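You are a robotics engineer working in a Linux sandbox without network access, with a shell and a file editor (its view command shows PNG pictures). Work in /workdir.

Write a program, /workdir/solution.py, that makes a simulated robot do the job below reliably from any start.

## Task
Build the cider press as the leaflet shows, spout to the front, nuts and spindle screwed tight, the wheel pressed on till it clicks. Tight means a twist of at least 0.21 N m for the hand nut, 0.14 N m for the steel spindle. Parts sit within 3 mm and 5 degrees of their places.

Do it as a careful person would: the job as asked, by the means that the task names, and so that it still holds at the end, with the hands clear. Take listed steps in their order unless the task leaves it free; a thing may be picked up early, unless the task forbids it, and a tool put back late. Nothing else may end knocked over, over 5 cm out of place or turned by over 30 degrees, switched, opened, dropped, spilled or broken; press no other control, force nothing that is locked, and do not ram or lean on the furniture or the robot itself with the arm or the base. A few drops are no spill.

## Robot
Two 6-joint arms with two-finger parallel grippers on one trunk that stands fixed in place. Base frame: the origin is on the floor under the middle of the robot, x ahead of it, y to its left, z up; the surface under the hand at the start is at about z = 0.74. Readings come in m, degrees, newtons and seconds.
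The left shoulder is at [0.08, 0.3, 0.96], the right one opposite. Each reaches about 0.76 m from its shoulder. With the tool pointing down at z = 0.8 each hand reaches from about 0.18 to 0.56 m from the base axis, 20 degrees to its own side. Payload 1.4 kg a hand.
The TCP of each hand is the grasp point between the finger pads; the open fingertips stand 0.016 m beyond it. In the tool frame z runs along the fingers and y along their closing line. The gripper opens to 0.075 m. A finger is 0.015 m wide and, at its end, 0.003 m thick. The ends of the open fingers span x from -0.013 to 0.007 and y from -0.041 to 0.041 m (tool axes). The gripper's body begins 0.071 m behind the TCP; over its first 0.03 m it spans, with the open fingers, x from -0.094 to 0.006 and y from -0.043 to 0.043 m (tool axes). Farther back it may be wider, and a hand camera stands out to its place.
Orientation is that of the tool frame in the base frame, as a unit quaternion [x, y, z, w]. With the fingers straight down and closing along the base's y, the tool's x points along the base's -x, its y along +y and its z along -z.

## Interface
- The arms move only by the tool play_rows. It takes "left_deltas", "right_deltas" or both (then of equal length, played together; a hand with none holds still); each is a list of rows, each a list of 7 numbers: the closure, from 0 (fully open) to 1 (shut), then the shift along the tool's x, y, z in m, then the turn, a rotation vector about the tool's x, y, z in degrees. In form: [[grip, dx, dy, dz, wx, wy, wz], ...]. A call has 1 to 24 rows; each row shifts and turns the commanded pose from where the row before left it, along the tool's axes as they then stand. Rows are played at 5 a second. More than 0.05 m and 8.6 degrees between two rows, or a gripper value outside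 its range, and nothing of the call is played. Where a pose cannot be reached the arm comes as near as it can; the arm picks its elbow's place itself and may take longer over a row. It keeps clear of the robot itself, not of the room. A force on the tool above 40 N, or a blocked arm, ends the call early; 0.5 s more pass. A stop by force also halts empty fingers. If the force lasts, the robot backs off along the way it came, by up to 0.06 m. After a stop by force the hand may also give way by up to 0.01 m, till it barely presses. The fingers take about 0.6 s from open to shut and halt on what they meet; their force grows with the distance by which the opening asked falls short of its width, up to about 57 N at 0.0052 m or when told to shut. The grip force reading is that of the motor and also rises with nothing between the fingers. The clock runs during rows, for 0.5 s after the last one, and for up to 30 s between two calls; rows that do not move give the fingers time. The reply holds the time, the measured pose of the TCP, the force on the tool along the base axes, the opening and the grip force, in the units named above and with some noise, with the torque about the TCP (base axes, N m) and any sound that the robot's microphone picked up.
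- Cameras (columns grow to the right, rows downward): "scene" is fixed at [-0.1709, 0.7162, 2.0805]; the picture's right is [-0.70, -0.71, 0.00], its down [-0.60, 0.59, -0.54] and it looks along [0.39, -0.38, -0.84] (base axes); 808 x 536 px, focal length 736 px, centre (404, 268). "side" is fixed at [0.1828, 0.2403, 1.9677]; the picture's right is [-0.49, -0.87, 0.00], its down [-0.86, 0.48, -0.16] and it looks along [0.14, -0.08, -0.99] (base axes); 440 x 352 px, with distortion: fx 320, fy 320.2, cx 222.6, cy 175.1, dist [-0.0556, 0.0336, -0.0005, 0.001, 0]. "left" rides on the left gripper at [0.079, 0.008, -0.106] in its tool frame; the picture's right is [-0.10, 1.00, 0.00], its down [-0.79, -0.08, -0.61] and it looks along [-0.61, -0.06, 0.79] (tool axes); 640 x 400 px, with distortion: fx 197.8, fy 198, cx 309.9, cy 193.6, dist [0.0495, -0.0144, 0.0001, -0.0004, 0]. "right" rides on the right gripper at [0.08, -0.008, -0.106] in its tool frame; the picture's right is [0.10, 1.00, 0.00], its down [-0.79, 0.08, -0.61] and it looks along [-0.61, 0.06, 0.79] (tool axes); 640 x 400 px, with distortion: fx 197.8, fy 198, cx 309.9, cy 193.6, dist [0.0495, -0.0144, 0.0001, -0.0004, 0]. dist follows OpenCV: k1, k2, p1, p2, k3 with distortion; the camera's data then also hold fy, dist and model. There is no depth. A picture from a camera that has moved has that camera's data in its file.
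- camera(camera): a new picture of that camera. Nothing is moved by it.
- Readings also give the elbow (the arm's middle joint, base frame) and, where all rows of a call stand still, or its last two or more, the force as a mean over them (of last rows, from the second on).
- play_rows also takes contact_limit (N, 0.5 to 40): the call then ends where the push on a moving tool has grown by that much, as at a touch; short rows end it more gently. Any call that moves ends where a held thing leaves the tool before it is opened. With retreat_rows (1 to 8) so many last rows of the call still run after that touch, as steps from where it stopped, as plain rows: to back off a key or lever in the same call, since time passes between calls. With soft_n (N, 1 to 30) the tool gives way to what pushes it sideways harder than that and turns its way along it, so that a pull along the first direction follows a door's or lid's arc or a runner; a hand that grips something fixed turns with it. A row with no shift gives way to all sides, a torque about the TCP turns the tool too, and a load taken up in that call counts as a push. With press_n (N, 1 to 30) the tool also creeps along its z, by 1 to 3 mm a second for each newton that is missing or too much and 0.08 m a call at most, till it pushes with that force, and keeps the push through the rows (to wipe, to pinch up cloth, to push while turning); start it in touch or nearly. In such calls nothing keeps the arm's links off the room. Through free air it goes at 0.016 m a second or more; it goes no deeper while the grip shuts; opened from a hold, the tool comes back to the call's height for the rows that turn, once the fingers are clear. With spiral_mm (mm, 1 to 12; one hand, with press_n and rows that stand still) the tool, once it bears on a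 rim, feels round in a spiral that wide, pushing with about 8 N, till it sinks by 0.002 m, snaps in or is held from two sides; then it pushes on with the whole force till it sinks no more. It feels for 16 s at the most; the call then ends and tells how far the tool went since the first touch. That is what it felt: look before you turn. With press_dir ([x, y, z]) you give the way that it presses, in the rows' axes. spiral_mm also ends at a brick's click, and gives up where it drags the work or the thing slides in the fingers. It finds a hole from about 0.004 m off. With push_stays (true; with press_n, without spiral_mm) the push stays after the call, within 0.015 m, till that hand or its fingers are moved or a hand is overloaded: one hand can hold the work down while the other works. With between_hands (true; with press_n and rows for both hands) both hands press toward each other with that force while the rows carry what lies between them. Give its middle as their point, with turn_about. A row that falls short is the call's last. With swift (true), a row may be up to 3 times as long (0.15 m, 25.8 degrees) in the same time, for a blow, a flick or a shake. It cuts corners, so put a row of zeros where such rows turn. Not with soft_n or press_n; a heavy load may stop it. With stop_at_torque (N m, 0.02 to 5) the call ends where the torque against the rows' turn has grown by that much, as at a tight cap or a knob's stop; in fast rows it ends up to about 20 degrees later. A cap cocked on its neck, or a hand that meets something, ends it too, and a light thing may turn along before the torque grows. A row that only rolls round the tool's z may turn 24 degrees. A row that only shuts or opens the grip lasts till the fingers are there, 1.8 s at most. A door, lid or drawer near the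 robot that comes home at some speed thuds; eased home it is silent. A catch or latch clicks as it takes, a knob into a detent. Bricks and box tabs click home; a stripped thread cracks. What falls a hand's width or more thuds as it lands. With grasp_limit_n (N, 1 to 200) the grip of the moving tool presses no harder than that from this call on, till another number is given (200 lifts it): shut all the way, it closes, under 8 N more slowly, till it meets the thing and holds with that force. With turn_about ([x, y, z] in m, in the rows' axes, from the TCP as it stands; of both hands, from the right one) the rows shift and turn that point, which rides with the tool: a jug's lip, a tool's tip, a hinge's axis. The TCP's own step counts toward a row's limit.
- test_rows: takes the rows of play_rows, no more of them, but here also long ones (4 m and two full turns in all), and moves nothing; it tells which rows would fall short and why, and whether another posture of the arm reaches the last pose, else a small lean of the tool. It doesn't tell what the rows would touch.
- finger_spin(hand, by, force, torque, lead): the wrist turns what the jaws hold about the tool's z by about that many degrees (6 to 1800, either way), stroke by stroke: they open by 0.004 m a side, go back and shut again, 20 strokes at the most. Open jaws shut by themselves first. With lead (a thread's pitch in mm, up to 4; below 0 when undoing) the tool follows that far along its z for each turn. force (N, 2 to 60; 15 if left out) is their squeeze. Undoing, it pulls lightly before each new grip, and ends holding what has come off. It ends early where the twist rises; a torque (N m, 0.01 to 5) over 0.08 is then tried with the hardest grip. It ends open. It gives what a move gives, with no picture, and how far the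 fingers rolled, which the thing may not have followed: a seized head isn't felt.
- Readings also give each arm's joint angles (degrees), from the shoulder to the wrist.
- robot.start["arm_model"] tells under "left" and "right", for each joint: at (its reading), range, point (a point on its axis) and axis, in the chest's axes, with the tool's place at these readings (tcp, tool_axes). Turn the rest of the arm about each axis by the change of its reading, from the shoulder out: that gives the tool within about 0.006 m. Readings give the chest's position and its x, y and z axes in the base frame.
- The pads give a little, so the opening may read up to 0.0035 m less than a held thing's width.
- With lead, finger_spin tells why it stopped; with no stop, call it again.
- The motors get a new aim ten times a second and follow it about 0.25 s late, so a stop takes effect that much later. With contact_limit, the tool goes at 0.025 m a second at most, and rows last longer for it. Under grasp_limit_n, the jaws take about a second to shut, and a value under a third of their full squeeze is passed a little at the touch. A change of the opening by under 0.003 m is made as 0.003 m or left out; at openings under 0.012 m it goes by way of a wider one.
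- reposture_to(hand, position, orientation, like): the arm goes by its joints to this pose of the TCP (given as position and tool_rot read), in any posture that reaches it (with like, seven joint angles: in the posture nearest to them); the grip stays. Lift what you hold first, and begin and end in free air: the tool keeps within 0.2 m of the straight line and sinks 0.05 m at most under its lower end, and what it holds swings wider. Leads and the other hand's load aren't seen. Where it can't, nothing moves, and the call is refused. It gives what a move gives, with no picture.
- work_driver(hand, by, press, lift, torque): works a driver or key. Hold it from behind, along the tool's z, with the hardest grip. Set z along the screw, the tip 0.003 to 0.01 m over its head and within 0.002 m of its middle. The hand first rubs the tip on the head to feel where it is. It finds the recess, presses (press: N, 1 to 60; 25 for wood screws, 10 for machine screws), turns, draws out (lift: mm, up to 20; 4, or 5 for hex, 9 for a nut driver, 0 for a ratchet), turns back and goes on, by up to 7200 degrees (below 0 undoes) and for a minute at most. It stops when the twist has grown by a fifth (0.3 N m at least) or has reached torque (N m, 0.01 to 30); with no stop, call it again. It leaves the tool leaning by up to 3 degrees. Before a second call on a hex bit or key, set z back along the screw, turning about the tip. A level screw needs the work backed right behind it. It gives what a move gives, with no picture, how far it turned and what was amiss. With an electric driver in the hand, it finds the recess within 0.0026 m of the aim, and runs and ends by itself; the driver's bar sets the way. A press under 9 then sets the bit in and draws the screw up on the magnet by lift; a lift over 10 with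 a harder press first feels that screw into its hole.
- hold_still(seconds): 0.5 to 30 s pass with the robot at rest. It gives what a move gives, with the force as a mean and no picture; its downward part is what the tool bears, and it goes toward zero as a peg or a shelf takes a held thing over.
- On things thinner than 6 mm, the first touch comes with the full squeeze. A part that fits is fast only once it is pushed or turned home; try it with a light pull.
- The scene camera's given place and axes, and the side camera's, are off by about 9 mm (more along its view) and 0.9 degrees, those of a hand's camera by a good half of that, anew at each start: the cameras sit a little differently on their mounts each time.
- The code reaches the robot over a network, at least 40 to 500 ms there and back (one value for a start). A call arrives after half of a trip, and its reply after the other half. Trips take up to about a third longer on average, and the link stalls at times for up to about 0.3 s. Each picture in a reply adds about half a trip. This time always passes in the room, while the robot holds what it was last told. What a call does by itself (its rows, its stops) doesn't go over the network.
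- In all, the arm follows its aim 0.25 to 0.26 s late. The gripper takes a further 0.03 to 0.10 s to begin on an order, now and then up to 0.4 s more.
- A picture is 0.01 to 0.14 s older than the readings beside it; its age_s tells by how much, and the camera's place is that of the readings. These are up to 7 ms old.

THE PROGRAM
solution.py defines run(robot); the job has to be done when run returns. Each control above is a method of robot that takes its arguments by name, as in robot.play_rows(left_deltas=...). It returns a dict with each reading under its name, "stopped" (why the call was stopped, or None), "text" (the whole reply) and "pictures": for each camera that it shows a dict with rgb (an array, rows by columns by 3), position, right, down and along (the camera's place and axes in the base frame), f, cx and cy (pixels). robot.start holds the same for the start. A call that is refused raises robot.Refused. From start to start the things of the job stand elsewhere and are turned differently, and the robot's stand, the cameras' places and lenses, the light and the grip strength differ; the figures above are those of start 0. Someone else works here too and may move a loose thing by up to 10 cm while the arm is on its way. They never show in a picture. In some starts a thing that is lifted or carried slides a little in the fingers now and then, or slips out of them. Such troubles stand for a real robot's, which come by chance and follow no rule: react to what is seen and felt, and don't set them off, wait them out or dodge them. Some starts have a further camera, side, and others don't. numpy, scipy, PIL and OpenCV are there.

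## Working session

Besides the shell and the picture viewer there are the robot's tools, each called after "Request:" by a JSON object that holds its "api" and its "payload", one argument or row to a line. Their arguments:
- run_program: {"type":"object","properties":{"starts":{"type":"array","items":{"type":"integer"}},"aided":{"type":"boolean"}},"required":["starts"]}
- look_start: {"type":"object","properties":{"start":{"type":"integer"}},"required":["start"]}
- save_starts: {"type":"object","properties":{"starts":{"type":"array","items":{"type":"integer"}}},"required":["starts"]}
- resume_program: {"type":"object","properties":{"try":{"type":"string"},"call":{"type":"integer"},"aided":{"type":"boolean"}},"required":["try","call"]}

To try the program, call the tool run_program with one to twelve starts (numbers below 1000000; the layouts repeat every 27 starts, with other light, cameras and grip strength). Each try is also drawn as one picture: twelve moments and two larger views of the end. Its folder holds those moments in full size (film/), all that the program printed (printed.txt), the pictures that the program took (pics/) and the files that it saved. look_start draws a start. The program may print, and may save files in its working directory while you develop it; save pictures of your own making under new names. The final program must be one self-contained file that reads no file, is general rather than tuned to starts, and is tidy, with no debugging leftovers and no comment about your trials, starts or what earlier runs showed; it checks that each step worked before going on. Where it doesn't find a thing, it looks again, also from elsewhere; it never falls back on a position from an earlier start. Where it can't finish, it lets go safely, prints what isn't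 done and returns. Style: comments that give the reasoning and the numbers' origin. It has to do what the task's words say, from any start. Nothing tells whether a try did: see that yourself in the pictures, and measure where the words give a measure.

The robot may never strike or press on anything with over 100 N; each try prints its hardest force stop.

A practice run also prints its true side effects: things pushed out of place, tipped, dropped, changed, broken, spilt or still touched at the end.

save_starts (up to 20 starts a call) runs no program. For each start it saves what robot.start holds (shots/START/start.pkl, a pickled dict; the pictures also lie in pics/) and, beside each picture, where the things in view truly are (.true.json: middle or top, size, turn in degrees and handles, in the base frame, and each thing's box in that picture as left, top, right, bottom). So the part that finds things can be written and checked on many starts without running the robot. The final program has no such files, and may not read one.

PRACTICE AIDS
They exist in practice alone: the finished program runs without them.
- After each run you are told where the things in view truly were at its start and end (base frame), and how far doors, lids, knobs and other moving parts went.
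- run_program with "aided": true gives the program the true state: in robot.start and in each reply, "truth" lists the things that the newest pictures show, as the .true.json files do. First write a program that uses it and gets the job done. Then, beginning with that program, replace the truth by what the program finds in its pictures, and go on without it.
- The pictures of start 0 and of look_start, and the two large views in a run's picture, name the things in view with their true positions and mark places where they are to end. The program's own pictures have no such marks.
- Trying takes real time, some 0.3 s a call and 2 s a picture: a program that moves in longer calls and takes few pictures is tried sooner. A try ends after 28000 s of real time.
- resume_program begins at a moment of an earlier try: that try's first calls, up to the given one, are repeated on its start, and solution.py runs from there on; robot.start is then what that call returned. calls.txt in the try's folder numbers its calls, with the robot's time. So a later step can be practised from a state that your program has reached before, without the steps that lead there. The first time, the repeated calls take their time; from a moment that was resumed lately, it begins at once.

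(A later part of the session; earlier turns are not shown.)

```bash
cd /workdir/dev/src; cat 10_geometry.py 20_robot.py 30_parts.py
```

```text
import contextlib
import functools
import heapq
import itertools

import cv2
import numpy as np
from scipy.optimize import linear_sum_assignment
from scipy.spatial import ConvexHull
from scipy.spatial.transform import Rotation

# --------------------------------------------------------------------------------------
# Poses.  Lengths are in m, angles in degrees, a pose is a 4 x 4 matrix or a stack of them.
# A step is a small change of pose: three shifts, then a rotation vector.
# --------------------------------------------------------------------------------------

MM = 0.001
TABLE_Z = 0.74
UP = np.array([0.0, 0.0, 1.0])


def shift(x=0.0, y=0.0, z=0.0):
    x, y, z = np.broadcast_arrays(x, y, z)
    pose = np.zeros(x.shape + (4, 4)) + np.eye(4)
    pose[..., 0, 3], pose[..., 1, 3], pose[..., 2, 3] = x, y, z
    return pose


def _turn(angle, i, j):
    angle = np.radians(angle)
    pose = np.zeros(np.shape(angle) + (4, 4)) + np.eye(4)
    pose[..., i, i] = pose[..., j, j] = np.cos(angle)
    pose[..., j, i] = np.sin(angle)
    pose[..., i, j] = -np.sin(angle)
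    return pose


def turn_x(angle):
    return _turn(angle, 1, 2)


def turn_y(angle):
    return _turn(angle, 2, 0)


def turn_z(angle):
    return _turn(angle, 0, 1)


def pose_of(rotation, place):
    pose = shift(*np.moveaxis(np.asarray(place, float), -1, 0))
    pose[..., :3, :3] = rotation.as_matrix()
    return pose


def moved(pose, by):
    """The pose shifted along the axes of the frame that it is given in."""
    return shift(*np.moveaxis(np.asarray(by, float), -1, 0)) @ pose


def inverse(pose):
    back = np.zeros_like(pose) + np.eye(4)
    back[..., :3, :3] = np.swapaxes(pose[..., :3, :3], -1, -2)
    back[..., :3, 3] = -(back[..., :3, :3] @ pose[..., :3, 3:])[..., 0]
    return back


def apply(pose, points):
    points = np.asarray(points, float)
    if pose.ndim == 2:
        return points @ pose[:3, :3].T + pose[:3, 3]
    return points @ np.swapaxes(pose[..., :3, :3], -1, -2) + pose[..., None, :3, 3]


def from_step(step):
    step = np.asarray(step, float)
    return pose_of(Rotation.from_rotvec(np.radians(step[..., 3:])), step[..., :3])


def to_step(pose):
    turn = np.degrees(Rotation.from_matrix(pose[..., :3, :3]).as_rotvec())
    return np.concatenate([pose[..., :3, 3], turn], -1)


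def carry_step(pose):
    """Matrix that takes a small step in a pose's own axes to the frame that the pose is given in."""
    axes = pose[:3, :3]
    return np.block([[axes, np.radians(np.cross(pose[:3, 3], axes.T).T)], [np.zeros((3, 3)), axes]])


def yaw_of(pose):
    return np.degrees(np.arctan2(pose[..., 1, 0] - pose[..., 0, 1], pose[..., 0, 0] + pose[..., 1, 1]))


def lean_of(pose):
    """Angle between a pose's z and the z of the frame that it is given in."""
    return np.degrees(np.arccos(np.clip(pose[..., 2, 2], -1, 1)))


def wrap(angle, period=360.0):
    return (angle + period / 2) % period - period / 2


def unit(vector):
    return vector / np.maximum(np.linalg.norm(vector, axis=-1, keepdims=True), 1e-12)


def size(vector):
    return np.linalg.norm(vector, axis=-1)


# --------------------------------------------------------------------------------------
# Shapes: unions of convex solids, each spanned through a stack of like polygons, given in mm.
# --------------------------------------------------------------------------------------

GREY, WOOD, RED, BLACK, STEEL, HIDDEN = range(6)


def polygon(sides, apothem):
    """Regular polygon with a flat facing +x."""
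    angle = np.radians((np.arange(sides) + 0.5) * 360 / sides)
    return apothem / np.cos(np.pi / sides) * np.c_[np.cos(angle), np.sin(angle)]


def circle(radius, sides=20):
    return polygon(sides, radius * (1 + 2 * np.cos(np.pi / sides)) / 3)


def oblong(x0, x1, y0, y1):
    return np.array([[x1, y0], [x1, y1], [x0, y1], [x0, y0]])


def stack(levels, stuff, at=np.eye(4), smooth=False):
    """A solid through (polygon, height) pairs.  A smooth one has no creases between its sides."""
    return [(np.array([apply(at, np.c_[ring, np.full(len(ring), z)]) for ring, z in levels]) * MM, stuff, smooth)]


def solid(outline, z0, z1, stuff, at=np.eye(4), smooth=False):
    return stack([(outline, z0), (outline, z1)], stuff, at, smooth)


def turned(profile, stuff, at=np.eye(4), sides=20):
    return stack([(circle(radius, sides), z) for radius, z in profile], stuff, at, True)


def rod(radius, z0, z1, stuff, at=np.eye(4), sides=20):
    return turned([(radius, z0), (radius, z1)], stuff, at, sides)


def board(x, y, z, bevel):
    """A piece of wood, twice x by twice y, with all its edges broken."""
    def outline(inward):
        quarter = np.array([[x - inward, y - bevel - 0.4 * inward], [x - bevel - 0.4 * inward, y - inward]])
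        half = np.vstack([quarter, quarter[::-1] * [-1, 1]])
        return np.vstack([half, -half])

    return stack([(outline(bevel), 0), (outline(0), bevel), (outline(0), z - bevel), (outline(bevel), z)], WOOD, smooth=True)


def wall(profile, stuff, outline=functools.partial(polygon, 8), smooth=False):
    """A ring with this (inner radius, outer radius, height) profile, one solid for each side."""
    rings = [(outline(inner), outline(outer), z) for inner, outer, z in profile]
    return [stack([(np.array([outer[k - 1], outer[k], inner[k], inner[k - 1]]), z) for inner, outer, z in rings],
                  stuff, smooth=smooth)[0] for k in range(len(rings[0][0]))]


def hoop(inner, outer, height, stuff, sides):
    return wall([(inner, outer, 0), (inner, outer, height)], stuff, functools.partial(circle, sides=sides), True)


class Shape:
    """Solids with their planes (to cast rays at and to keep clear of) and their edges (to find in pictures)."""

    def __init__(self, solids):
        self.solids = solids
        most = max(rings[1:, :, 0].size for rings, _, _ in solids) + 2
        self.normals = np.zeros((len(solids), most, 3))
        self.offsets = np.ones((len(solids), most))
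        self.stuff = np.array([stuff for _, stuff, _ in solids])
        self.lumps = [rings.reshape(-1, 3) for rings, _, _ in solids]
        self.corners = np.vstack(self.lumps)
        self.middles = np.array([corners.mean(0) for corners in self.lumps])
        self.radii = np.array([size(corners - corners.mean(0)).max() for corners in self.lumps])
        self.middle = (self.corners.min(0) + self.corners.max(0)) / 2
        self.half = self.corners.max(0) - self.middle
        self.radius = size(self.corners - self.middle).max()
        edges, first = [], 0
        for index, (rings, _, smooth) in enumerate(solids):
            after = np.roll(rings, -1, 1)
            caps = np.cross(rings - rings[:, :1], after - rings[:, :1]).sum(1)[[0, -1]]
            normals = unit(np.vstack([caps, *np.cross(after[1:] - rings[:-1], rings[1:] - after[:-1])]))
            centres = np.vstack([rings.mean(1)[[0, -1]], *(rings[:-1] + rings[1:] + after[:-1] + after[1:]) / 4])
            normals *= np.sign(((centres - self.middles[index]) * normals).sum(1))[:, None]
            self.normals[index, :len(normals)] = normals
            self.offsets[index, :len(normals)] = (normals * centres).sum(1)
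            count = rings.shape[1]
            corner = first + np.arange(len(rings) * count).reshape(-1, count)
            side = corner[:-1] - first + 2
            below, above = np.vstack([np.zeros(count, int), side]), np.vstack([side, np.ones(count, int)])
            # Columns: two corners, the solid, two faces, and whether it shows only in outline.
            for columns in ((corner, np.roll(corner, -1, 1), index, below, above,
                             (normals[below] * normals[above]).sum(-1) > 0.5),
                            (corner[:-1], corner[1:], index, side, np.roll(side, 1, 1), smooth and count > 4)):
                edges.append(np.stack(np.broadcast_arrays(*columns), -1).reshape(-1, 6))
            first += corner.size
        self.edges = np.vstack(edges).astype(int)

    def cast(self, origin, rays):
        """For unit rays from one origin: those that hit, with distance, stuff and normal, nearest last."""

        def passes(middles, radii, chosen):
            along = chosen @ (middles - origin).T
            return (((middles - origin) ** 2).sum(-1) - along ** 2 < radii ** 2) & (along > -radii)

        near = np.flatnonzero(passes(self.middle, self.radius, rays))
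        ray, index = np.nonzero(passes(self.middles, self.radii, rays[near]))
        ray = near[ray]
        slope = np.einsum("nfi,ni->nf", self.normals[index], rays[ray])
        slope[np.abs(slope) < 1e-9] = 1e-9
        reach = (self.offsets - self.normals @ origin)[index] / slope
        enter = np.where(slope < 0, reach, -np.inf)
        face, enter = enter.argmax(1), enter.max(1)
        hits = np.flatnonzero((enter > 0) & (enter < np.where(slope > 0, reach, np.inf).min(1)))
        hits = hits[np.argsort(-enter[hits])]
        return ray[hits], enter[hits], self.stuff[index[hits]], self.normals[index[hits], face[hits]]

    def distances(self, points, within):
        """Distance of each point from the shape; infinite where it is surely over `within`."""
        found = np.full(len(points), np.inf)
        near = np.flatnonzero((np.abs(points - self.middle) - self.half).max(1) < within)
        apart = (points[near] ** 2).sum(1)[:, None] - 2 * points[near] @ self.middles.T + (self.middles ** 2).sum(1)
        point, index = np.nonzero(apart < (self.radii + within[near, None]) ** 2)
        beyond = np.einsum("nfi,ni->nf", self.normals[index], points[near[point]]) - self.offsets[index]
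        caps, sides = beyond[:, :2].max(1), beyond[:, 2:].max(1)
        np.minimum.at(found, near[point], np.where(np.minimum(caps, sides) > 0, np.hypot(caps, sides),
                                                   np.maximum(caps, sides)))
        return found

    def edges_from(self, origin):
        """Corner pairs of the edges that may show from this point."""
        facing = self.normals @ origin > self.offsets
        one, other = (facing[self.edges[:, 2], self.edges[:, k]] for k in (3, 4))
        return self.edges[np.where(self.edges[:, 5] > 0, one != other, one | other), :2]

    def cloud(self):
        """Evenly spread points of the shape, which stand for it while it is carried."""
        rng = np.random.default_rng(0)
        points = np.vstack([self.corners] + [rng.dirichlet(np.full(len(corners), 0.08), 30 + int(1e5 * r * r)) @ corners
                                             for corners, r in zip(self.lumps, self.radii)])
        apart, chosen = size(points - self.middle) + 1, []
        while len(chosen) < 130 and apart.max() > 8 * MM:
            chosen.append(apart.argmax())
            apart = np.minimum(apart, size(points - points[chosen[-1]]))
        return points[chosen]


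def gaps_to(points, scene, within):
    """Distance of each point from the nearest shape of a scene, which is a list of (shape, pose)."""
    return np.min([shape.distances(apply(inverse(pose), points), np.full(len(points), within)) for shape, pose in scene], 0)
# --------------------------------------------------------------------------------------
# The robot's build.  Link lengths and joint ranges are those of robot.start["arm_model"],
# with the joints' signs chosen alike for both arms.
# --------------------------------------------------------------------------------------

SIDE = {"left": 1, "right": -1}
LOW = np.array([-148.0, -88, 2, -88, -88, -118])
HIGH = np.array([148.0, 118, 175, 88, 88, 118])
UPPER_ARM, FOREARM = 0.264, np.hypot(0.06, 0.245)
STRAIGHT = np.degrees(np.arctan2(0.06, 0.245))
WRIST_TO_TOOL = shift(0.044, 0, 0.1663)
LINKS = ((np.eye(4), turn_z, 2), (shift(0.02), turn_y, 1), (shift(z=UPPER_ARM), turn_y, 1),
         (shift(-0.06, 0, 0.245), turn_y, 1), (shift(z=0.074), turn_x, 0), (np.eye(4), turn_z, 2))
# The widest opening, and how far the middle of the pads lies beyond the TCP.
WIDEST, PAD = 0.075, 0.008


def shoulder(hand):
    return shift(0.06, 0.3 * SIDE[hand], 0.96)


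def frames(hand, joints):
    """Poses of the six links and, last, of the tool."""
    found = [shoulder(hand)]
    for k, (link, turn, _) in enumerate(LINKS):
        found.append(found[-1] @ link @ turn(joints[..., k]))
    return found[1:] + [found[-1] @ WRIST_TO_TOOL]


def joints_for(hand, tool):
    """Joint angles with the elbow up; a pose out of reach gives an elbow beyond straight."""
    wrist = (inverse(shoulder(hand)) @ tool @ inverse(WRIST_TO_TOOL))[..., :3, 3]
    swing = np.degrees(np.arctan2(wrist[..., 1], wrist[..., 0]))
    axes = turn_z(-swing) @ tool
    pitch = np.arctan2(axes[..., 0, 2], axes[..., 2, 2]) % (2 * np.pi)
    out = np.hypot(wrist[..., 0], wrist[..., 1]) - 0.02 - 0.074 * np.sin(pitch)
    up = wrist[..., 2] - 0.074 * np.cos(pitch)
    bend = np.arccos(np.clip((out ** 2 + up ** 2 - UPPER_ARM ** 2 - FOREARM ** 2) / (2 * UPPER_ARM * FOREARM), -1, 1))
    lift = np.degrees(np.arctan2(out, up) - np.arctan2(FOREARM * np.sin(bend), UPPER_ARM + FOREARM * np.cos(bend)))
    elbow = np.degrees(bend) + STRAIGHT
    return np.stack([swing, lift, elbow, np.degrees(pitch) - lift - elbow,
                     np.degrees(np.arcsin(np.clip(-axes[..., 1, 2], -1, 1))),
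                     np.degrees(np.arctan2(axes[..., 1, 0], axes[..., 1, 1]))], -1)


def joint_axes(links):
    return (np.stack([pose[..., :3, axis] for pose, (_, _, axis) in zip(links, LINKS)], -2),
            np.stack([pose[..., :3, 3] for pose in links[:6]], -2))


def joint_torques(links, point, force, torque=(0, 0, 0)):
    """What a force at a point of the hand, and a torque on the hand, come to at each joint."""
    axes, places = joint_axes(links)
    return (axes * (np.cross(point[..., None, :] - places, force) + torque)).sum(-1)


def own_weight(links):
    """Rough torques of the arm's own weight; they only scale the bending that is calibrated."""
    total = 0
    for k, mass, middle in ((1, 1.24, (0, 0, 0.132)), (2, 0.85, (-0.054, 0, 0.12)), (3, 0.46, (-0.05, 0, 0.058)),
                            (4, 0.35, (0, 0, 0.004)), (5, 0.7, (0.005, 0, 0.08))):
        total = total + joint_torques(links, (links[k] @ (*middle, 1))[..., :3], -9.81 * mass * UP) * (np.arange(6) <= k)
    return total


def strain(joints):
    """Cost of a posture: small in the middle of the joints' ranges, infinite where there is no room to correct."""
    room = np.minimum(joints - LOW, HIGH - joints)
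    bend = joints[..., 2] - STRAIGHT
    cost = ((7 / np.maximum(room, 1)) ** 2).sum(-1) + (30 / np.maximum(bend, 1)) ** 3
    return np.where((room.min(-1) > 4) & (bend > 13), cost, np.inf)


# Sections of a finger in mm, from its outline in the hand cameras' pictures: z, the two ends in x, thickness.
FINGER = np.array([(15.5, -1.4, 2.9, 1.6), (12, -4.4, 7, 2.7), (-5.3, -17.8, 5, 7.1), (-33, -37.8, 5.4, 16.7),
                   (-47, -58, 6, 23), (-57, -92, 6, 26), (-70, -92, 6, 26)])

# Balls round the rest of the arm in mm: link (6 is the tool), middle, radius.
BALLS = np.array([(6, x, y, -84, 20) for x in (-10, -44, -78) for y in (-32, 0, 32)]
                 + [(6, -44, 0, z, 34) for z in (-115, -145, -175)]
                 + [(6, x, 0, -118, 9) for x in (0, 16, 32, 48, 64)] + [(6, 88, 0, -116, 21)]
                 + [(3, x, 0, z, 33) for x, z in ((-45, 74), (-50, 37), (0, 0))]
                 + [(2, -58, 0, z, 35) for z in (45, 85, 125, 165, 205)] + [(2, -15, 0, 0, 52)]
                 + [(1, 0, 0, z, 42) for z in (80, 130, 180, 220)])


def balls_at(links):
    poses = np.stack(np.broadcast_arrays(*links), -3)[..., BALLS[:, 0], :3, :]
    return (poses[..., :3] @ (BALLS[:, 1:4, None] * MM))[..., 0] + poses[..., 3]


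@functools.cache
def finger_points(width_mm):
    """Points on both fingers, each with the radius that covers the gaps between them."""
    points = []
    for z in (15.5, 12, 7, 1, -6, -14, -23, -33, -44, -56, -68):
        far, near, thick = (np.interp(-z, -FINGER[:, 0], FINGER[:, k]) for k in (1, 2, 3))
        for x in np.linspace(far, near, 2 + int((near - far) / (10 - 0.15 * z))):
            points += [(x, side * (width_mm / 2 + y), z, 0.05 * (16 - z)) for side in (1, -1) for y in (0, thick)]
    return np.array(points) * MM


@functools.cache
def hand_shape(width_mm):
    """The hand as its camera sees it.  The open fingers' ends have true edges; the rest only hides things."""
    solids = solid(oblong(-95, 8, -62, 62), -101, -52, HIDDEN)
    for side in (1, -1):
        at = shift(0, side * (width_mm / 2 - 0.6)) @ np.diag([1, side, 1, 1])
        for k, pair in enumerate(zip(FINGER[1:], FINGER)):
            plain = k < 3 and width_mm > 73
            grow = 0 if plain else 1.2
            low, high = (oblong(far - grow, near + grow, -grow / 2, thick + grow) for _, far, near, thick in pair)
            solids += stack([(low, pair[0][0]), (high, pair[1][0] + grow * (k == 0))], BLACK if plain else HIDDEN, at)
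    return Shape(solids)
# --------------------------------------------------------------------------------------
# The parts.  Sizes are in mm, fitted to the parts' edges in close pictures.  A part's frame
# lies in the middle of its underside, with z up as it sits in the press.
# --------------------------------------------------------------------------------------


class Grip:
    """Two opposite faces to hold a part by: their middle, the closing line (its y), width and free gap.

    The fingertips reach `past` that middle.  A grip `in_passing` only serves to hand the part on.
    """

    def __init__(self, middle, axes, width, gap=7, cost=0.0, past=7.5, in_passing=False):
        self.pose, self.depth = shift(*np.array(middle) * MM) @ axes, (FINGER[0, 0] - past) * MM
        self.width, self.opening, self.cost, self.in_passing = width * MM, (width + 2 * gap) * MM, cost, in_passing


class Kind:
    """What is known of a kind of part.

    `turns` is how many times in a full turn it looks alike.  `rests` are the poses in which it lies on
    the table at first, the usual one foremost, and `falls` those in which it may land.  `mass` is in kg.
    """

    def __init__(self, name, solids, turns, grips=(), rests=(np.eye(4),), falls=(), mass=0.0, rise=25):
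        self.name, self.shape, self.turns, self.grips, self.mass = name, Shape(solids), turns, grips, mass
        self.rise = rise * MM
        self.alike = turn_z(np.arange(turns) * 360 / turns)
        self.rests, self.falls = ([moved(pose, -UP * apply(pose, self.shape.corners)[:, 2].min()) for pose in poses]
                                  for poses in (rests, falls))


ROUND = 24
PLATE, PLATE_TOP, ROD_Y, SHOULDER_Z, ROD_TOP = (112, 148), 22, 122, 165.5, 204.8
PAN_FLOOR, BOSS_TOP, SLOT_FLOOR, RING_TOP, STAVE_TOP, RAM_TOP, BEAM_TOP = 3.6, 12, 4, 20, 100, 115.6, 22
ACROSS_X, ACROSS_Y, ACROSS_Z = turn_z(90), np.eye(4), turn_x(90)


def base_solids():
    solids = board(*PLATE, PLATE_TOP, 2)
    for side in (1, -1):
        solids += rod(8, PLATE_TOP, SHOULDER_Z, STEEL, shift(0, side * ROD_Y))
        solids += turned([(3.6, SHOULDER_Z), (3.6, ROD_TOP - 1.4), (2.4, ROD_TOP)], STEEL, shift(0, side * ROD_Y), 12)
        solids += turned([(5, PLATE_TOP), (5, 34.7), (2.9, 38.1)], BLACK, shift(-104.5, side * 19.5), 12)
        for x in (73, -73):
            solids += turned([(7, PLATE_TOP), (7, 25.7), (4.2, 31)], BLACK, shift(x, side * 73), 12)
    return solids


def ring_solids():
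    inner, slot_in, slot_out, outer = 50.5, 54.8, 66, 70.4
    solids = []
    for low, high, top in ((inner, slot_in, RING_TOP), (slot_in, slot_out, SLOT_FLOOR), (slot_out, outer, RING_TOP)):
        solids += wall([(low, high, 0), (low, high, top)], BLACK)
    end = np.array([[slot_in, 20.3], [slot_out, 20.3], polygon(8, slot_out)[0]])
    between = np.vstack([end, (end[1::-1] * [1, -1]) @ turn_z(45)[:2, :2].T])
    return solids + [solid(between, SLOT_FLOOR, RING_TOP, BLACK, turn_z(45 * k))[0] for k in range(8)]


def stave_solids(at=np.eye(4)):
    levels = ((17.5, 2.5, 0), (20, 5, 2.5), (20, 5, 93.5), (20, 3.5, STAVE_TOP))
    return stack([(oblong(-x, x, -y, y), z) for x, y, z in levels], WOOD, at)


def beam_solids():
    solids = solid(oblong(-138, 138, -16, 16), 0, BEAM_TOP, RED)
    for x, radius in ((-ROD_Y, 4), (0, 5.9), (ROD_Y, 4)):
        solids += rod(radius, -0.05, BEAM_TOP + 0.05, BLACK, shift(x), 12)
    return solids


def wheel_solids():
    solids = hoop(35, 44, 9, RED, 24) + turned([(13, 0), (13, 22.6), (12.3, 23.3)], RED)
    return solids + [solid(oblong(10, 36, -3.8, 3.8), 1, 7.2, RED, turn_z(60 * k))[0] for k in range(6)]


BASE = Kind("base", base_solids(), 1)
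RACK = Kind("rack", solid(oblong(-112, 112, -46, 46), 0, 29.5, WOOD), 2)
CUP = Kind("cup", rod(28.2, 0, 7, WOOD) + rod(14, 7, 49, WOOD) + rod(8, 48.5, 49.1, HIDDEN), ROUND)
BOWL = Kind("bowl", hoop(92.3, 94.8, 23, STEEL, 48) + rod(92.7, 0, PAN_FLOOR, STEEL, sides=24)
            + stack([(polygon(8, r), z) for r, z in ((49.6, PAN_FLOOR), (49.6, 8), (47.3, BOSS_TOP))], STEEL), 8)
SPOUT = Shape([solid(oblong(-127.7, -94, *across), *upward, STEEL)[0] for across, upward in
               (((-12.8, 12.8), (0, 3)), ((-12.8, -10.3), (3, 13)), ((10.3, 12.8), (3, 13)))])
PAN = Kind("pan", BOWL.shape.solids + SPOUT.solids, 1, mass=0.2,
           grips=[Grip(apply(turn_z(a), (93.6, 0, 16)), turn_z(a + 90), 2.2, 8) for a in range(-150, 151, 15)])
RING = Kind("ring", ring_solids(), 8, [Grip((60.4, 0, 16), ACROSS_X, 20, 5)], mass=0.1)
# A stave that goes in beside others is held so high up that the fingers pass over them.
STAVE = Kind("stave", stave_solids(), 2, rests=[turn_x(90)], mass=0.03, rise=32,
             grips=[Grip((0, 0, z), ACROSS_Y, 10, cost=cost) for z, cost in ((86, 0), (93, 0.8), (55, 1))]
             + [Grip((0, 0, 88), ACROSS_X, 40, 3.5, cost=1), Grip((0, 0, 55), ACROSS_X, 40, 3.5, cost=2),
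                Grip((0, 0, 99), ACROSS_X, 40, 3, cost=2.5, past=3.5)])
RACK_SLOTS = [shift(x, y, 8) for x in (-81, -27, 27, 81) for y in (-25, 25)]
FULL_RACK = Kind("rack of staves", RACK.shape.solids + [stave_solids(slot)[0] for slot in RACK_SLOTS], 2)
HOOP = Kind("hoop", wall([(50.4, 71.6, 0), (50.4, 71.6, 15.8), (52.1, 69.9, 17.5)], RED), 8,
            [Grip((61, 0, 12), ACROSS_X, 21.2)], mass=0.08)
RAM = Kind("ram", rod(48.5, 0, 14.8, WOOD, sides=32) + rod(14, 14.8, 107.5, WOOD) + rod(14.2, 107.5, RAM_TOP, STEEL), ROUND,
           [Grip((0, 0, 102), ACROSS_Y, 28, 8)], mass=0.1)
BEAM = Kind("beam", beam_solids(), 2, mass=0.2,
            grips=[Grip((x, 0, 12.5), ACROSS_Y, 32, cost=abs(x) / 50) for x in (0, -30, 30, -60, 60)]
            + [Grip((x, 0, 11), ACROSS_Z, 22, 5, cost=abs(x) / 50) for x in (-18, 18, -45, 45)])
NUT = Kind("nut", rod(9.3, 0, 5.8, BLACK) + solid(polygon(8, 14.8), 5.8, 18.4, BLACK), 8,
           [Grip((0, 0, 13.5), ACROSS_X, 29.6, 8)], mass=0.02)
SPINDLE = Kind("spindle", turned([(4.3, 0), (5.7, 1.5), (5.7, 50)], STEEL, sides=12) + solid(polygon(6, 13), 50, 64.5, STEEL)
               + rod(4.2, 64.5, 78.3, STEEL, sides=12), 6,
               [Grip((0, 0, 57), ACROSS_X, 26, 9), Grip((0, 0, 57), ACROSS_Y, 30, 6, cost=0.5)]
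               + [Grip((0, 0, 40), turn_z(a), 11.4, 5, cost=1.0, past=4.5) for a in (0, 15, 30, 45)],
               turn_y(np.array([-81, -56])), mass=0.06)
WHEEL = Kind("wheel", wheel_solids(), 6, mass=0.04,
             grips=[Grip((0, 0, 19), turn_z(a), 26) for a in (0, 15, 30, 45)]
             + [Grip(apply(turn_z(30), (39.5, 0, 7)), turn_z(120), 9, 4, cost=1, past=4, in_passing=True)])
```

```bash
cd /workdir/dev/src; cat 40_vision.py 50_arm.py
```

```text
# --------------------------------------------------------------------------------------
# Pictures, and finding the edges of shapes in them.
# --------------------------------------------------------------------------------------


class Picture:
    """A picture with its lens.  Camera axes: x to the right, y down, z along the view."""

    def __init__(self, data):
        self.rgb = np.asarray(data["rgb"], np.float32)
        self.focal = np.array([data["f"], data.get("fy", data["f"])], float)
        # The given centre counts from a pixel's corner, this program from its middle.
        self.centre = np.array([data["cx"], data["cy"]], float) - 0.5
        self.dist = np.array(data.get("dist", np.zeros(5)), float)
        self.pose = pose_of(Rotation.from_matrix(np.array([data["right"], data["down"], data["along"]]).T),
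                            data["position"])

    def _bend(self, flat):
        k1, k2, p1, p2, k3 = self.dist
        x, y = flat[..., 0], flat[..., 1]
        # The polynomial holds only within the picture, whose corners lie at r2 = 3.7.
        r2 = np.minimum(x * x + y * y, 3.8)
        gain = 1 + r2 * (k1 + r2 * (k2 + r2 * k3))
        return np.stack([x * gain + 2 * p1 * x * y + p2 * (r2 + 2 * x * x),
                         y * gain + 2 * p2 * x * y + p1 * (r2 + 2 * y * y)], -1)

    def pixels(self, points):
        """Pixels of points given in the camera's axes."""
        flat = np.clip(points[..., :2] / np.maximum(points[..., 2:], 1e-4), -20, 20)
        return self._bend(flat) * self.focal + self.centre

    def rays(self, pixels):
        bent = (np.asarray(pixels, float) - self.centre) / self.focal
        flat = bent.copy()
        for _ in range(5):
            flat += bent - self._bend(flat)
        return unit(np.concatenate([flat, np.ones_like(flat[..., :1])], -1))

    def inside(self, pixels, border=3):
        rows, columns = self.rgb.shape[:2]
        return ((pixels > border) & (pixels < np.array([columns, rows]) - 1 - border)).all(-1)

    def sample(self, pixels, layers=None):
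        layers = self.rgb if layers is None else layers
        grid = pixels.reshape(len(pixels), -1, 2).astype(np.float32)
        found = cv2.remap(layers, grid, None, cv2.INTER_LINEAR, borderMode=cv2.BORDER_REPLICATE)
        return found.reshape(pixels.shape[:-1] + layers.shape[2:])

    def grid(self, step):
        rows, columns = self.rgb.shape[:2]
        return np.stack(np.meshgrid(np.arange(step // 2, columns, step), np.arange(step // 2, rows, step)), -1)

    def uncovered(self, scene):
        """1 for the pixels that show nothing of this scene, or something else in front of its wood, else 0."""
        grid = self.grid(4)
        _, stuff, _, which = first_hits(self.pose, self.rays(grid.reshape(-1, 2)), scene)

        def spread(mask):
            grown = cv2.dilate(mask.reshape(grid.shape[:2]).astype(np.float32), np.ones((3, 3)))
            return cv2.resize(grown, self.rgb.shape[1::-1])

        strange = (1 - spread(stuff != WOOD)) * (1 - stuff_layers(self)[WOOD])
        strange = cv2.dilate(cv2.erode(strange, np.ones((3, 3))), np.ones((13, 13)))
        return np.maximum(1 - spread(which >= 0), strange * (1 - spread(stuff == HIDDEN)))

    def balance(self, scene):
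        """Scale the colours so that the grey table, the commonest thing at its height, is 1."""
        grid = self.grid(10).reshape(-1, 2)
        rays = self.rays(grid)
        depth, _, _, which = first_hits(self.pose, rays, scene)
        hit = apply(self.pose, rays * depth[:, None])
        colour = self.rgb[grid[:, 1], grid[:, 0]]
        plain = (np.ptp(colour, axis=1) < 0.38 * colour.max(1)) & (colour.mean(1) > 0.55 * np.percentile(colour, 85))
        table = plain & (which < 0) & (np.abs(hit[:, 0] - 0.6) < 0.22) & (np.abs(hit[:, 1] - 0.05) < 0.6)
        self.rgb = self.rgb / np.median(colour[table if table.sum() > 25 else plain if plain.any() else ~plain], 0)


def first_hits(camera, rays, scene):
    """What rays from the camera meet in a scene on the table: distance, stuff, normal, which shape."""
    rays = rays @ camera[:3, :3].T
    depth = np.minimum((TABLE_Z - camera[2, 3]) / np.minimum(rays[:, 2], -1e-3), 5.0)
    stuff, which, normal = np.full(len(rays), GREY), np.full(len(rays), -1), np.tile(UP, (len(rays), 1))
    for index, (shape, pose) in enumerate(scene):
        ray, distance, met, face = shape.cast(apply(inverse(pose), camera[:3, 3]), rays @ pose[:3, :3])
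        nearer = distance < depth[ray]
        ray = ray[nearer]
        depth[ray], stuff[ray], which[ray] = distance[nearer], met[nearer], index
        normal[ray] = face[nearer] @ pose[:3, :3].T
    return depth, stuff, normal, which


def stuff_layers(picture):
    """For each stuff how much each pixel looks like it, from 0 to 1; for steel its brightness instead."""
    red, green, blue = np.moveaxis(picture.rgb + 0.04, -1, 0)
    bright = (red + green + blue) / 3
    redness, warmth = (red - green) / red, (green - blue) / green

    def ramp(value, low, high):
        return np.clip((value - low) / (high - low), 0, 1)

    return {RED: ramp(redness - 0.9 * warmth, 0.2, 0.42),
            WOOD: ramp(warmth, 0.14, 0.3) * ramp(redness, 0.08, 0.2) * (1 - ramp(redness - 0.9 * warmth, 0.2, 0.42)),
            BLACK: (1 - ramp(bright, 0.42, 0.62)) * (1 - ramp(redness, 0.15, 0.3)),
            STEEL: 2.5 * np.log(bright + 0.1)}


def contrast_table():
    """For each pair of stuffs a mix of red, green and blue that rises from the first to the second.

    Red and wood are told by hue, which shadows leave alone, black by brightness.  Pairs with no
    entry differ only by shading or gleam, of unknown sign.
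    """
    table = np.zeros((6, 6, 3))
    for lows, high, mix in (((GREY, STEEL, BLACK), RED, (1, -1, 0)), ((WOOD,), RED, (1.1, -2.2, 0.6)),
                            ((GREY, STEEL), WOOD, (1, 0, -1)), ((BLACK,), WOOD, (1, 0, 0)),
                            ((BLACK,), GREY, (0.33, 0.33, 0.33)), ((BLACK,), STEEL, (0.33, 0.33, 0.33))):
        for low in lows:
            table[low, high], table[high, low] = mix, -np.array(mix)
    return table


CONTRAST = contrast_table()
QUARTER_TURN = np.array([[0, 1], [-1, 0]])


class Edges:
    """Points on the edges that one shape of a scene shows, and the steps of colour found across them."""

    def __init__(self, picture, scene, index):
        self.picture = picture
        shape, pose = scene[index]
        view = inverse(picture.pose) @ pose
        ends = shape.corners[shape.edges_from(inverse(view)[:3, 3])]
        length = size(np.diff(picture.pixels(apply(view, ends)), axis=1)[:, 0])
        # Short edges of round things take turns, so that the spacing holds along a whole curve.
        spacing = np.clip(length.sum() / 500, 2, 5)
        count = np.diff(np.r_[0, np.round(np.cumsum(np.minimum(length, 500) / spacing))]).astype(int)
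        edge = np.repeat(np.arange(len(ends)), count)
        part = (np.arange(len(edge)) - np.repeat(np.cumsum(count) - count, count) + 0.5) / count[edge]
        along = ends[edge, 1] - ends[edge, 0]
        points = ends[edge, 0] + part[:, None] * along
        seen = apply(view, points)
        pixels = picture.pixels(seen)
        across = unit(picture.pixels(apply(view, points + 1e-4 * unit(along))) - pixels) @ QUARTER_TURN
        keep = np.flatnonzero(picture.inside(pixels) & (seen[:, 2] > 0.02))
        # Rays just beside an edge tell whether it is hidden, and what lies on its two sides.
        rays = picture.rays(pixels[keep] + np.array([-0.8, 0.8])[:, None, None] * across[keep])
        depth, stuff, normal, which = (found.reshape((2, len(keep)) + found.shape[1:]) for found in
                                       first_hits(picture.pose, rays.reshape(-1, 3), scene))
        hits, distance = apply(picture.pose, rays * depth[..., None]), size(seen[keep])
        slack = 0.002 + 0.022 * distance
        outline = (stuff[0] != stuff[1]) | (which[0] != which[1]) | (np.abs(((hits[1] - hits[0]) * normal).sum(-1)).max(0) > 0.004)
        # A face that is seen at a glance is hit far from its edge, and its crease blurs into the outline beside it.
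        own = (which == index) & ((np.abs(depth - distance) < slack)
                                  | (np.abs(((hits - apply(pose, points[keep])) * normal).sum(-1)) < 1e-5))
        blurred = own.all(0) & (np.abs((rays @ picture.pose[:3, :3].T * normal).sum(-1)) < 0.08).any(0)
        shows = (own.any(0) & (own | (depth > distance - slack)).all(0) & (stuff != HIDDEN).all(0) & ~blurred
                 & (outline | ((normal[0] * normal[1]).sum(1) < 0.85)))
        keep = keep[shows]
        self.pixels, self.across, self.stuff = pixels[keep], across[keep], stuff[:, shows]
        self.outward = -np.diff((which[:, shows] == index).astype(int), axis=0)[0]
        self.mix = CONTRAST[self.stuff[0], self.stuff[1]]
        # Polished steel can mirror the wood beside it, so that pair is not counted on.
        self.sure = self.mix.any(1) & ~np.isin(self.stuff, (STEEL, WOOD)).all(0)
        self.mix[~self.mix.any(1)] = 0.33
        # A pose is judged by the outline, and by its sure part alone if there is enough of that.
        self.telling = outline[shows] & (self.sure | (self.sure.sum() < 0.4 * outline[shows].sum()))
        grade = np.stack([((picture.pixels(seen[keep] + 1e-5 * view[:3, k]) - self.pixels) * self.across).sum(1)
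                          for k in range(3)], 1) / 1e-5
        # Pixels across each edge for a step of the shape in its own axes.
        self.slopes = np.c_[grade, np.radians(np.cross(points[keep], grade))]

    def search(self, reach):
        """For each half pixel across each edge: how clear a step of colour peaks there, and exactly where."""
        steps = np.arange(-2 * reach - 4, 2 * reach + 5) / 2
        lines = (self.pixels[:, None, None] + steps[:, None, None] * self.across[:, None, None]
                 + np.array([-0.7, 0.7])[:, None] * (self.across @ QUARTER_TURN)[:, None, None])
        colour = self.picture.sample(lines).mean(2)
        level = np.einsum("nsc,nc->ns", colour, self.mix)
        by_hue = (self.mix.min(1) * self.mix.max(1) < 0)[:, None]
        # A step is told by ratios, which shading leaves alone, and placed by plain levels, whose blur is
        # even on both sides.
        ratio = np.where(by_hue, 0.6 * level / (colour.mean(2) + 0.15), np.sign(level) * np.log(np.abs(level) + 0.15))
        rise, sharp = (ratio[:, 4:] - ratio[:, :-4])[:, 1:-1], level[:, 2:] - level[:, :-2]
        score = np.where(self.sure[:, None], rise, np.abs(rise))
        peak = (score[:, 1:-1] >= score[:, :-2]) & (score[:, 1:-1] >= score[:, 2:])
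        clear = peak * np.maximum(score[:, 1:-1], 0) ** 2 / (score[:, 1:-1] ** 2 + 0.09 ** 2)
        windows = np.lib.stride_tricks.sliding_window_view(sharp[:, 1:-1], 5, 1)
        mass = np.maximum(windows * np.sign(rise[:, 1:-1, None]), 1e-6) ** 3
        # Blur and gamma make the darker or more coloured stuff look 0.3 pixels smaller than it is.
        bias = 0.3 * self.sure * np.sign(self.stuff[0] - self.stuff[1])
        return clear, steps[4:-4] + mass @ (np.arange(-2, 3) / 2) / mass.sum(2) + bias[:, None]


def rough_step(moves, clear, worth, rng):
    """The step that lays most edges on steps of colour at once; nearest steps alone mislead at thin walls.

    A step is given in units of what is allowed, and `moves` tells how each unit moves each edge point.
    """
    rows = np.arange(len(clear))

    def scores(tries, blur):
        field = cv2.GaussianBlur(clear, (25, 1), blur) * blur * 2.5
        field = np.pad(np.minimum(field, cv2.dilate(clear, np.ones((1, 9)))), ((0, 0), (1, 1)))
        columns = np.clip(np.rint(2 * tries @ moves.T + field.shape[1] // 2), 0, field.shape[1] - 1)
        return field[rows, columns.astype(int)] @ worth

    best = rng.normal(size=(40, 6))
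    for blur in (4, 3, 2.5, 2, 1.6):
        tries = np.vstack([np.zeros(6), best, rng.multivariate_normal(best.mean(0), 1.6 * np.cov(best.T), 300)])
        best = tries[np.argsort(0.005 * worth.sum() * (tries ** 2).sum(1) - scores(tries, blur))[:25]]
    # A direction that only a few points tell of (a spout's turn, a stave's swing) is lost in that search.
    best = best[:5].mean(0)
    for k in (5, 4, 3, 2, 1, 0, 1, 2, 3):
        tries = np.tile(best, (142, 1))
        tries[1:, k] = np.linspace(-3.5, 3.5, 141)
        best = tries[np.argmax(scores(tries, 1.6) - 0.25 * tries[:, k] ** 2)]
    return best


class Match:
    """A shape of a scene matched to a picture, by a step in its own axes with the covariance `allowed`.

    `firm` and `pull` are the normal equations of that step; `share` is the part of its `points`
    outline points that the picture bears out.
    """

    def __init__(self, picture, scene, index, allowed, rng):
        self.points, self.share, self.step = 0, 0.0, np.zeros(6)
        shape, pose = scene[index]
        for first in (True, False):
            start = self.step
            edges = Edges(picture, scene[:index] + [(shape, pose @ from_step(start))] + scene[index + 1:], index)
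            if edges.telling.sum() < 8:
                self.points = 0
                return
            # Six independent directions of the step, from the least to the most visible.
            worth, root = np.where(edges.sure, 1, 0.4), np.linalg.cholesky(allowed)
            root = root @ np.linalg.eigh((edges.slopes @ root).T * worth @ edges.slopes @ root)[1]
            moves = edges.slopes @ root
            clear, places = edges.search(int(np.clip(3 * first * size(moves).max(), 4, 30)))
            if first:
                self.step = root @ rough_step(moves, clear, worth, rng)
            rows = np.arange(len(clear))
            for blur in (1.3, 1.0, 0.8, 0.7):
                misses = places - (edges.slopes @ (self.step - start))[:, None]
                nearest = (clear * np.exp(-0.5 * (misses / blur) ** 2)).argmax(1)
                misses, strength = misses[rows, nearest], clear[rows, nearest]
                weights = 2 * worth * strength / (1 + (misses / blur) ** 2) ** 2
                # The whole outline may look 0.4 pixels too wide, which must not pass for nearness.
                swell = weights * edges.outward
                weighted = edges.slopes.T * weights - np.outer(swell @ edges.slopes, swell) / (swell @ edges.outward + 6)
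                self.firm = weighted @ edges.slopes
                self.pull = weighted @ misses + self.firm @ self.step
                self.step = allowed @ np.linalg.solve(np.eye(6) + self.firm @ allowed, self.pull)
            found = (strength > 0.22) & (np.abs(misses) < 1.1)
            self.points, self.share = edges.telling.sum(), found[edges.telling].mean()
            if np.abs(edges.slopes @ self.step).max() < 2:
                break
        # Nothing is learned of a direction whose own points are hardly borne out: a third would be by chance.
        self.support = (worth * found) @ moves ** 2 / (worth @ moves ** 2 + 1e-9)
< truncated lines 262-266 >
...in(self, cov, tie, error):
        """Kalman gain for `pull`, where `tie` turns the filter's numbers into the step and `error` is the picture's own."""
        eased = np.linalg.inv(np.eye(6) + self.firm @ error)
        return cov @ tie.T @ np.linalg.inv(np.eye(6) + eased @ self.firm @ tie @ cov @ tie.T) @ eased
# --------------------------------------------------------------------------------------
# An arm: where it truly is, and how to get it somewhere in spite of its soft, sticky joints.
# --------------------------------------------------------------------------------------

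# Each joint pulls like a spring toward its command, in N m a degree (measured against a fixed rod).
STIFFNESS = np.radians([80.0, 80, 80, 10, 10, 10])
# A reading leads its link by up to so many degrees, on the side of the motor's torque (readings against the
# motion seen in pictures).  It shows only in the first joint, which bears no weight.
PLAY = np.array([0.14, 0, 0, 0, 0, 0])
# By how many degrees a command has to lead each joint (measured in free moves), and how much that may differ:
# a sag, its growth for each N m of weight, the friction against the way of the move, and its growth.  The
# last two are a further sag and friction that hold only near the present posture.
USUAL_DRAG = np.pad([(0, 0, 0.6, 0), (0, -0.02, 0.35, 0.12), (0.1, -0.02, 0.38, 0.11),
                     (0, -0.08, 0.62, 0.35), (0, 0, 0.9, 0.4), (0, 0, 0.94, 0.4)], ((0, 0), (0, 2)))
DRAG_SPREAD = np.array([(0.08, 0, 0.15, 0, 0.08, 0.07), (0.2, 0.03, 0.15, 0.025, 0.17, 0.12), (0.2, 0.04, 0.15, 0.03, 0.17, 0.1)]
                       + [(0.15, 0.15, 0.2, 0.15, 0.17, 0.1)] * 3)

# What the readings do not know, each with six numbers, and how large it is to be expected: the joints'
# zeros, their bending in degrees a N m, the place of the shoulder, the camera's seat on the hand, a small
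# rest that wanders with the posture, and what each joint's last move has left of its play.
ZEROS, BENDING, STAND, MOUNT, WANDER, LOOSE = (slice(k, k + 6) for k in range(0, 36, 6))
USUAL_ERRORS = np.r_[np.zeros(6), 0.06, 0.03, 0.03, 0.15, 0.15, 0.1, np.zeros(24)]
ERROR_SPREAD = np.r_[np.full(6, 2.0), 0.001, 0.05, 0.05, 0.2, 0.2, 0.15, 0.009, 0.009, 0.009, 0.7, 0.7, 0.01,
                     0.0032, 0.0032, 0.0065, 0.6, 0.6, 0.6, 0.0006, 0.0006, 0.0006, 0.14, 0.14, 0.14,
                     0.07, 0.03, 0.03, 0.08, 0.1, 0.08]


class Trouble(Exception):
    """A step did not go as planned; the text says what was seen."""


class Arm:
    def __init__(self, robot, hand):
        self.robot, self.hand = robot, hand
        self.errors = USUAL_ERRORS.copy()
        self.drag, self.drag_cov = USUAL_DRAG.copy(), DRAG_SPREAD[:, :, None] ** 2 * np.eye(6)
        self.held, self.grip, self.opening, self.sounds = None, None, WIDEST, ""
        self.command = np.zeros(6)
        # Till the table has been looked over, the hand stays above the rods, the tallest things on it.
        self.floor = TABLE_Z + ROD_TOP * MM
        self.note(robot.start)
        self.mount = inverse(self.read) @ Picture(robot.start["pictures"][hand]).pose
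        self.command = self.joints = joints_for(hand, self.read)

    # ---- Where the arm is.

    def note(self, reply):
        self.read = pose_of(Rotation.from_quat(reply[self.hand + "_tool_rot"]), reply[self.hand + "_position"])
        motors = joints_for(self.hand, self.read)
        self.joints = motors - PLAY * np.tanh((self.command - motors) / 0.12)
        self.width, self.reply = reply[self.hand + "_width"], reply
        self.sounds += str(reply.get("heard", ""))

    def is_empty(self):
        """Whether the fingers have shut on nothing.  The pan's rim, the thinnest thing, still reads over a millimetre."""
        return self.width < 0.0005

    def cargo(self):
        """The held part's shape with its pose in the tool's axes, or None."""
        return self.held and (self.held.kind.shape, self.held.pose)

    def load(self, links):
        """Joint torques that carry the held part."""
        if self.held is None:
            return 0.0
        middle = (links[-1] @ self.held.pose @ (*self.held.kind.shape.middle, 1))[..., :3]
        return joint_torques(links, middle, 9.81 * self.held.kind.mass * UP)

    def _bent(self, joints, errors):
        links = frames(self.hand, joints)
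        return errors[..., ZEROS] + errors[..., LOOSE] + errors[..., BENDING] * (own_weight(links) - self.load(links))

    def _stand(self, errors):
        return shoulder(self.hand) @ from_step(errors[..., STAND]) @ inverse(shoulder(self.hand))

    def links(self, joints=None, errors=None):
        """True poses of the links and, last, of the tool."""
        joints, errors = self.joints if joints is None else joints, self.errors if errors is None else errors
        stand = self._stand(errors)
        links = [stand @ link for link in frames(self.hand, joints + self._bent(joints, errors))]
        return links[:-1] + [links[-1] @ from_step(errors[..., WANDER])]

    def tool(self, joints=None, errors=None):
        return self.links(joints, errors)[-1]

    def camera(self, joints=None, errors=None):
        errors = self.errors if errors is None else errors
        return self.tool(joints, errors) @ self.mount @ from_step(errors[..., MOUNT])

    def joints_to(self, tool):
        """Readings at which the tool truly has this pose."""
        true = joints_for(self.hand, inverse(self._stand(self.errors)) @ tool @ inverse(from_step(self.errors[WANDER])))
        return true - self._bent(true - self.errors[ZEROS], self.errors)

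    def outline(self, joints=None, width=None):
        """The arm as a scene, to keep clear of and to hide what lies behind it."""
        links = self.links(joints)
        blobs = [part for middle, radius in zip(balls_at(links) / MM, BALLS[:, 4])
                 for part in rod(radius, -radius, radius, HIDDEN, shift(*middle), sides=6)]
        return [(hand_shape(round((width or self.width) / MM)), links[-1]), (Shape(blobs), np.eye(4))]

    # ---- Moving.

    def pin(self, pose=None):
        """Make the command known.  Rows only add to it, and it is changed unreported where they fall short."""
        pose = frames(self.hand, self.command)[-1] if pose is None else pose
        try:
            reply = self.robot.reposture_to(hand=self.hand, position=pose[:3, 3].tolist(),
                                            orientation=Rotation.from_matrix(pose[:3, :3]).as_quat().tolist(),
                                            like=list(self.reply[self.hand + "_joint angles"]))
        except self.robot.Refused:
            return
        self.command = joints_for(self.hand, pose)
        self.note(reply)

    def play(self, commands, openings=None, **options):
        """Send joint commands as rows, split where they would pass the limits of a row."""
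        rows = []
        for command, opening in zip(commands, openings or itertools.repeat(self.opening)):
            command = np.clip(command, np.maximum(LOW, [-180, -180, STRAIGHT + 3, -180, -180, -180]), HIGH)
            for count in itertools.count(1):
                poses = frames(self.hand, np.linspace(self.command, command, count + 1))[-1]
                steps = to_step(inverse(poses[:-1]) @ poses[1:])
                if size(steps[:, :3]).max() < 0.049 and size(steps[:, 3:]).max() < 8.5:
                    break
            rows += [[1 - opening / WIDEST, *step] for step in steps.tolist()]
            self.command, self.opening = command, opening
        for chunk in np.array_split(rows, -(-len(rows) // 24)):
            reply = self.robot.play_rows(**{self.hand + "_deltas": chunk.tolist()}, **options)
            self.note(reply)
            if reply["stopped"]:
                self.pin(self.read)
                raise Trouble(f"the {self.hand} arm was stopped: {reply['stopped']}")

    def _drag_terms(self, joints, way):
        links = frames(self.hand, joints)
        weight = own_weight(links) - self.load(links)
        return np.stack(np.broadcast_arrays(1.0, weight, way, way * np.abs(weight), 1.0, way), -1)

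    def aim(self, joints, way=0, press=0.0):
        """Command that moves each joint the given way to these angles, or with way 0 holds it there.

        To press down with some newtons each joint is wound up by its own share; else the wrist would just give way.
        """
        links = frames(self.hand, joints)
        pad = (links[-1] @ (0, 0, PAD, 1))[..., :3]
        wound = self.load(links) + joint_torques(links, pad, -np.asarray(press)[..., None, None] * UP)
        return joints + (self._drag_terms(joints, way) * self.drag).sum(-1) + wound / STIFFNESS

    def _leave_posture(self, degrees):
        kept = np.r_[np.ones(4), np.full(2, np.exp(-degrees / 40 - 0.03))]
        self.drag = self.drag * kept
        self.drag_cov = self.drag_cov * np.outer(kept, kept) + DRAG_SPREAD[:, :, None] ** 2 * np.diag(1 - kept ** 2)

    def _learn(self, way, short):
        """Correct the drag of the joints that went some way and fell short by this much; a Kalman step for each."""
        terms = self._drag_terms(self.joints, way) * np.abs(way)[:, None]
        tie = np.einsum("jab,jb->ja", self.drag_cov, terms)
        # With the elbow nearly straight the robot does not follow its rows joint by joint.
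        scatter = 0.22 * (1 + (24 / (self.joints[2] - STRAIGHT)) ** 4)
        gain = tie / ((tie * terms).sum(1, keepdims=True) + scatter ** 2)
        self.drag = self.drag + gain * np.clip(short, -0.6, 0.6)[:, None]
        self.drag_cov = self.drag_cov - gain[:, :, None] * tie[:, None]

    def _rows_through(self, stops, pace):
        """Joint angles for each row on the way through these postures, easing in and out."""
        stops = np.vstack([self.joints, stops])
        tools = frames(self.hand, stops)[-1]
        turns = np.abs(np.diff(stops, axis=0))
        length = np.maximum.reduce([size(np.diff(tools[:, :3, 3], axis=0)) / 0.04, turns[:, :3].max(1) / 5.5,
                                    size(to_step(inverse(tools[:-1]) @ tools[1:])[:, 3:]) / 7, turns.max(1) / 8])
        reached = np.r_[0, np.cumsum(length / pace + 1e-6)]
        count = int(reached[-1] + 1 + min(reached[-1], 1.5))
        speed = np.minimum(np.minimum(np.arange(count) + 1.5, count - np.arange(count)), 2.5)
        return np.stack([np.interp(np.cumsum(speed) / speed.sum() * reached[-1], reached, joint) for joint in stops.T], 1)

    def follow(self, stops, pace=1.0, free=True, opening=None, urge=0.0, press=0.0):
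        """Go through these postures and rest at the last.  In free air, learn from what is missing there."""
        path, start = self._rows_through(stops, pace), self.joints
        change = np.diff(np.vstack([start, path]), axis=0)
        ways = np.sign(change) * (np.abs(change) > 0.004)
        self._leave_posture(np.abs(change).sum())
        commands = self.aim(path, ways, press) + urge * ways
        self.opening = self.opening if opening is None else opening
        self.play([*commands, commands[-1], commands[-1], self.aim(path[-1], 0, press)])
        if free:
            # How far each joint went since it last turned round.
            run = np.abs(change * np.cumprod(ways[::-1] == ways[-1], 0)[::-1]).sum(0)
            went = (run > 1) | ((self.joints - start) * ways[-1] > 0.12) & (len(stops) == 1)
            self._learn(ways[-1] * went, path[-1] + urge * ways[-1] - self.joints)

    def line(self, tool, start=None):
        """Postures on a straight way of the tool to this pose."""
        start = self.tool() if start is None else start
        step = to_step(inverse(start) @ tool)
        count = 1 + int(size(step[:3]) / 0.012 + size(step[3:]) / 6)
        return self.joints_to(start @ from_step(step * np.linspace(0, 1, count + 1)[1:, None]))

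    def slopes(self, point, joints=None):
        """How a degree of each joint shifts a point of the tool."""
        links = self.links(joints)
        axes, places = joint_axes(links)
        return np.radians(np.cross(axes, apply(links[-1], point) - places)).T

    def raised(self, tool, point, height):
        """The tool's pose once the shoulder alone has lifted a point of it by this height."""
        joints = self.joints_to(tool)
        return self.tool(joints + height / self.slopes(point, joints)[2, 1] * (np.arange(6) == 1))

    def toward(self, tool, point, within, slack):
        """The posture that brings a point of the tool near enough to where this pose has it.

        Any joint that moves stops up to a quarter of a degree off, so as few as can be are moved.  The
        wrist stays where it is when it is near, and the large joints make up for it.  The shoulder stays
        if it would change the height by less than `slack`.
        """
        goal = self.joints_to(tool)
        slopes = self.slopes(point, goal)
        change = np.where(np.abs(goal - self.joints) < [0, 0, 0, 0.7, 0.6, 0.5], self.joints - goal, 0)
        change[:3] = -np.linalg.solve(slopes[:, :3], slopes @ change)
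        wanted = goal + change - self.joints
        # What a turn of the elbow does across the shoulder's arc; along it the shoulder makes up for it.
        along = slopes[:, 1] @ slopes[:, 2] / size(slopes[:, 1]) ** 2
        if abs(wanted[2]) * size(slopes[:, 2] - along * slopes[:, 1]) < within:
            wanted[1:3] = wanted[1] + along * wanted[2], 0
        wanted[:2] *= np.abs(wanted[:2]) * size(slopes.T[:2]) > (within, slack)
        return self.joints + wanted

    def settle(self, tool, within, point=(0, 0, 0), slack=None, tries=6, free=True):
        """Correct till a point of the tool is near enough.  Returns whether the arm had to move."""
        urge = np.zeros(6)
        for done in range(tries):
            start = self.joints
            goal = self.toward(tool, point, within * (1 + 0.1 * done), (slack or within) * (1 + 0.1 * done))
            if (goal == start).all():
                return done > 0
            self.follow([goal], free=free, urge=urge)
            # It takes more to break a joint loose than to keep it going.
            urge = (urge + 0.15) * (np.abs(self.joints - start) < np.minimum(0.4 * np.abs(goal - start), 0.12))
        return True

    def push(self, forces, shake=0.0, joints=None):
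        """Press down by these forces, one for each row, and come to rest at the last.

        `shake` is the share of their friction by which the joints are rocked, so that they yield to what guides the part.
        """
        joints = self.joints if joints is None else joints
        ways = shake * (-1.0) ** np.arange(len(forces))[:, None]
        ways[-1] = 0
        self.play(self.aim(np.tile(joints, (len(forces), 1)), ways, forces))

    def set_fingers(self, opening, **options):
        """Open or shut at rest.  The last row gives the fingers time to arrive."""
        self.play([self.aim(self.joints)] * 3, [self.opening, opening, opening], **options)
```

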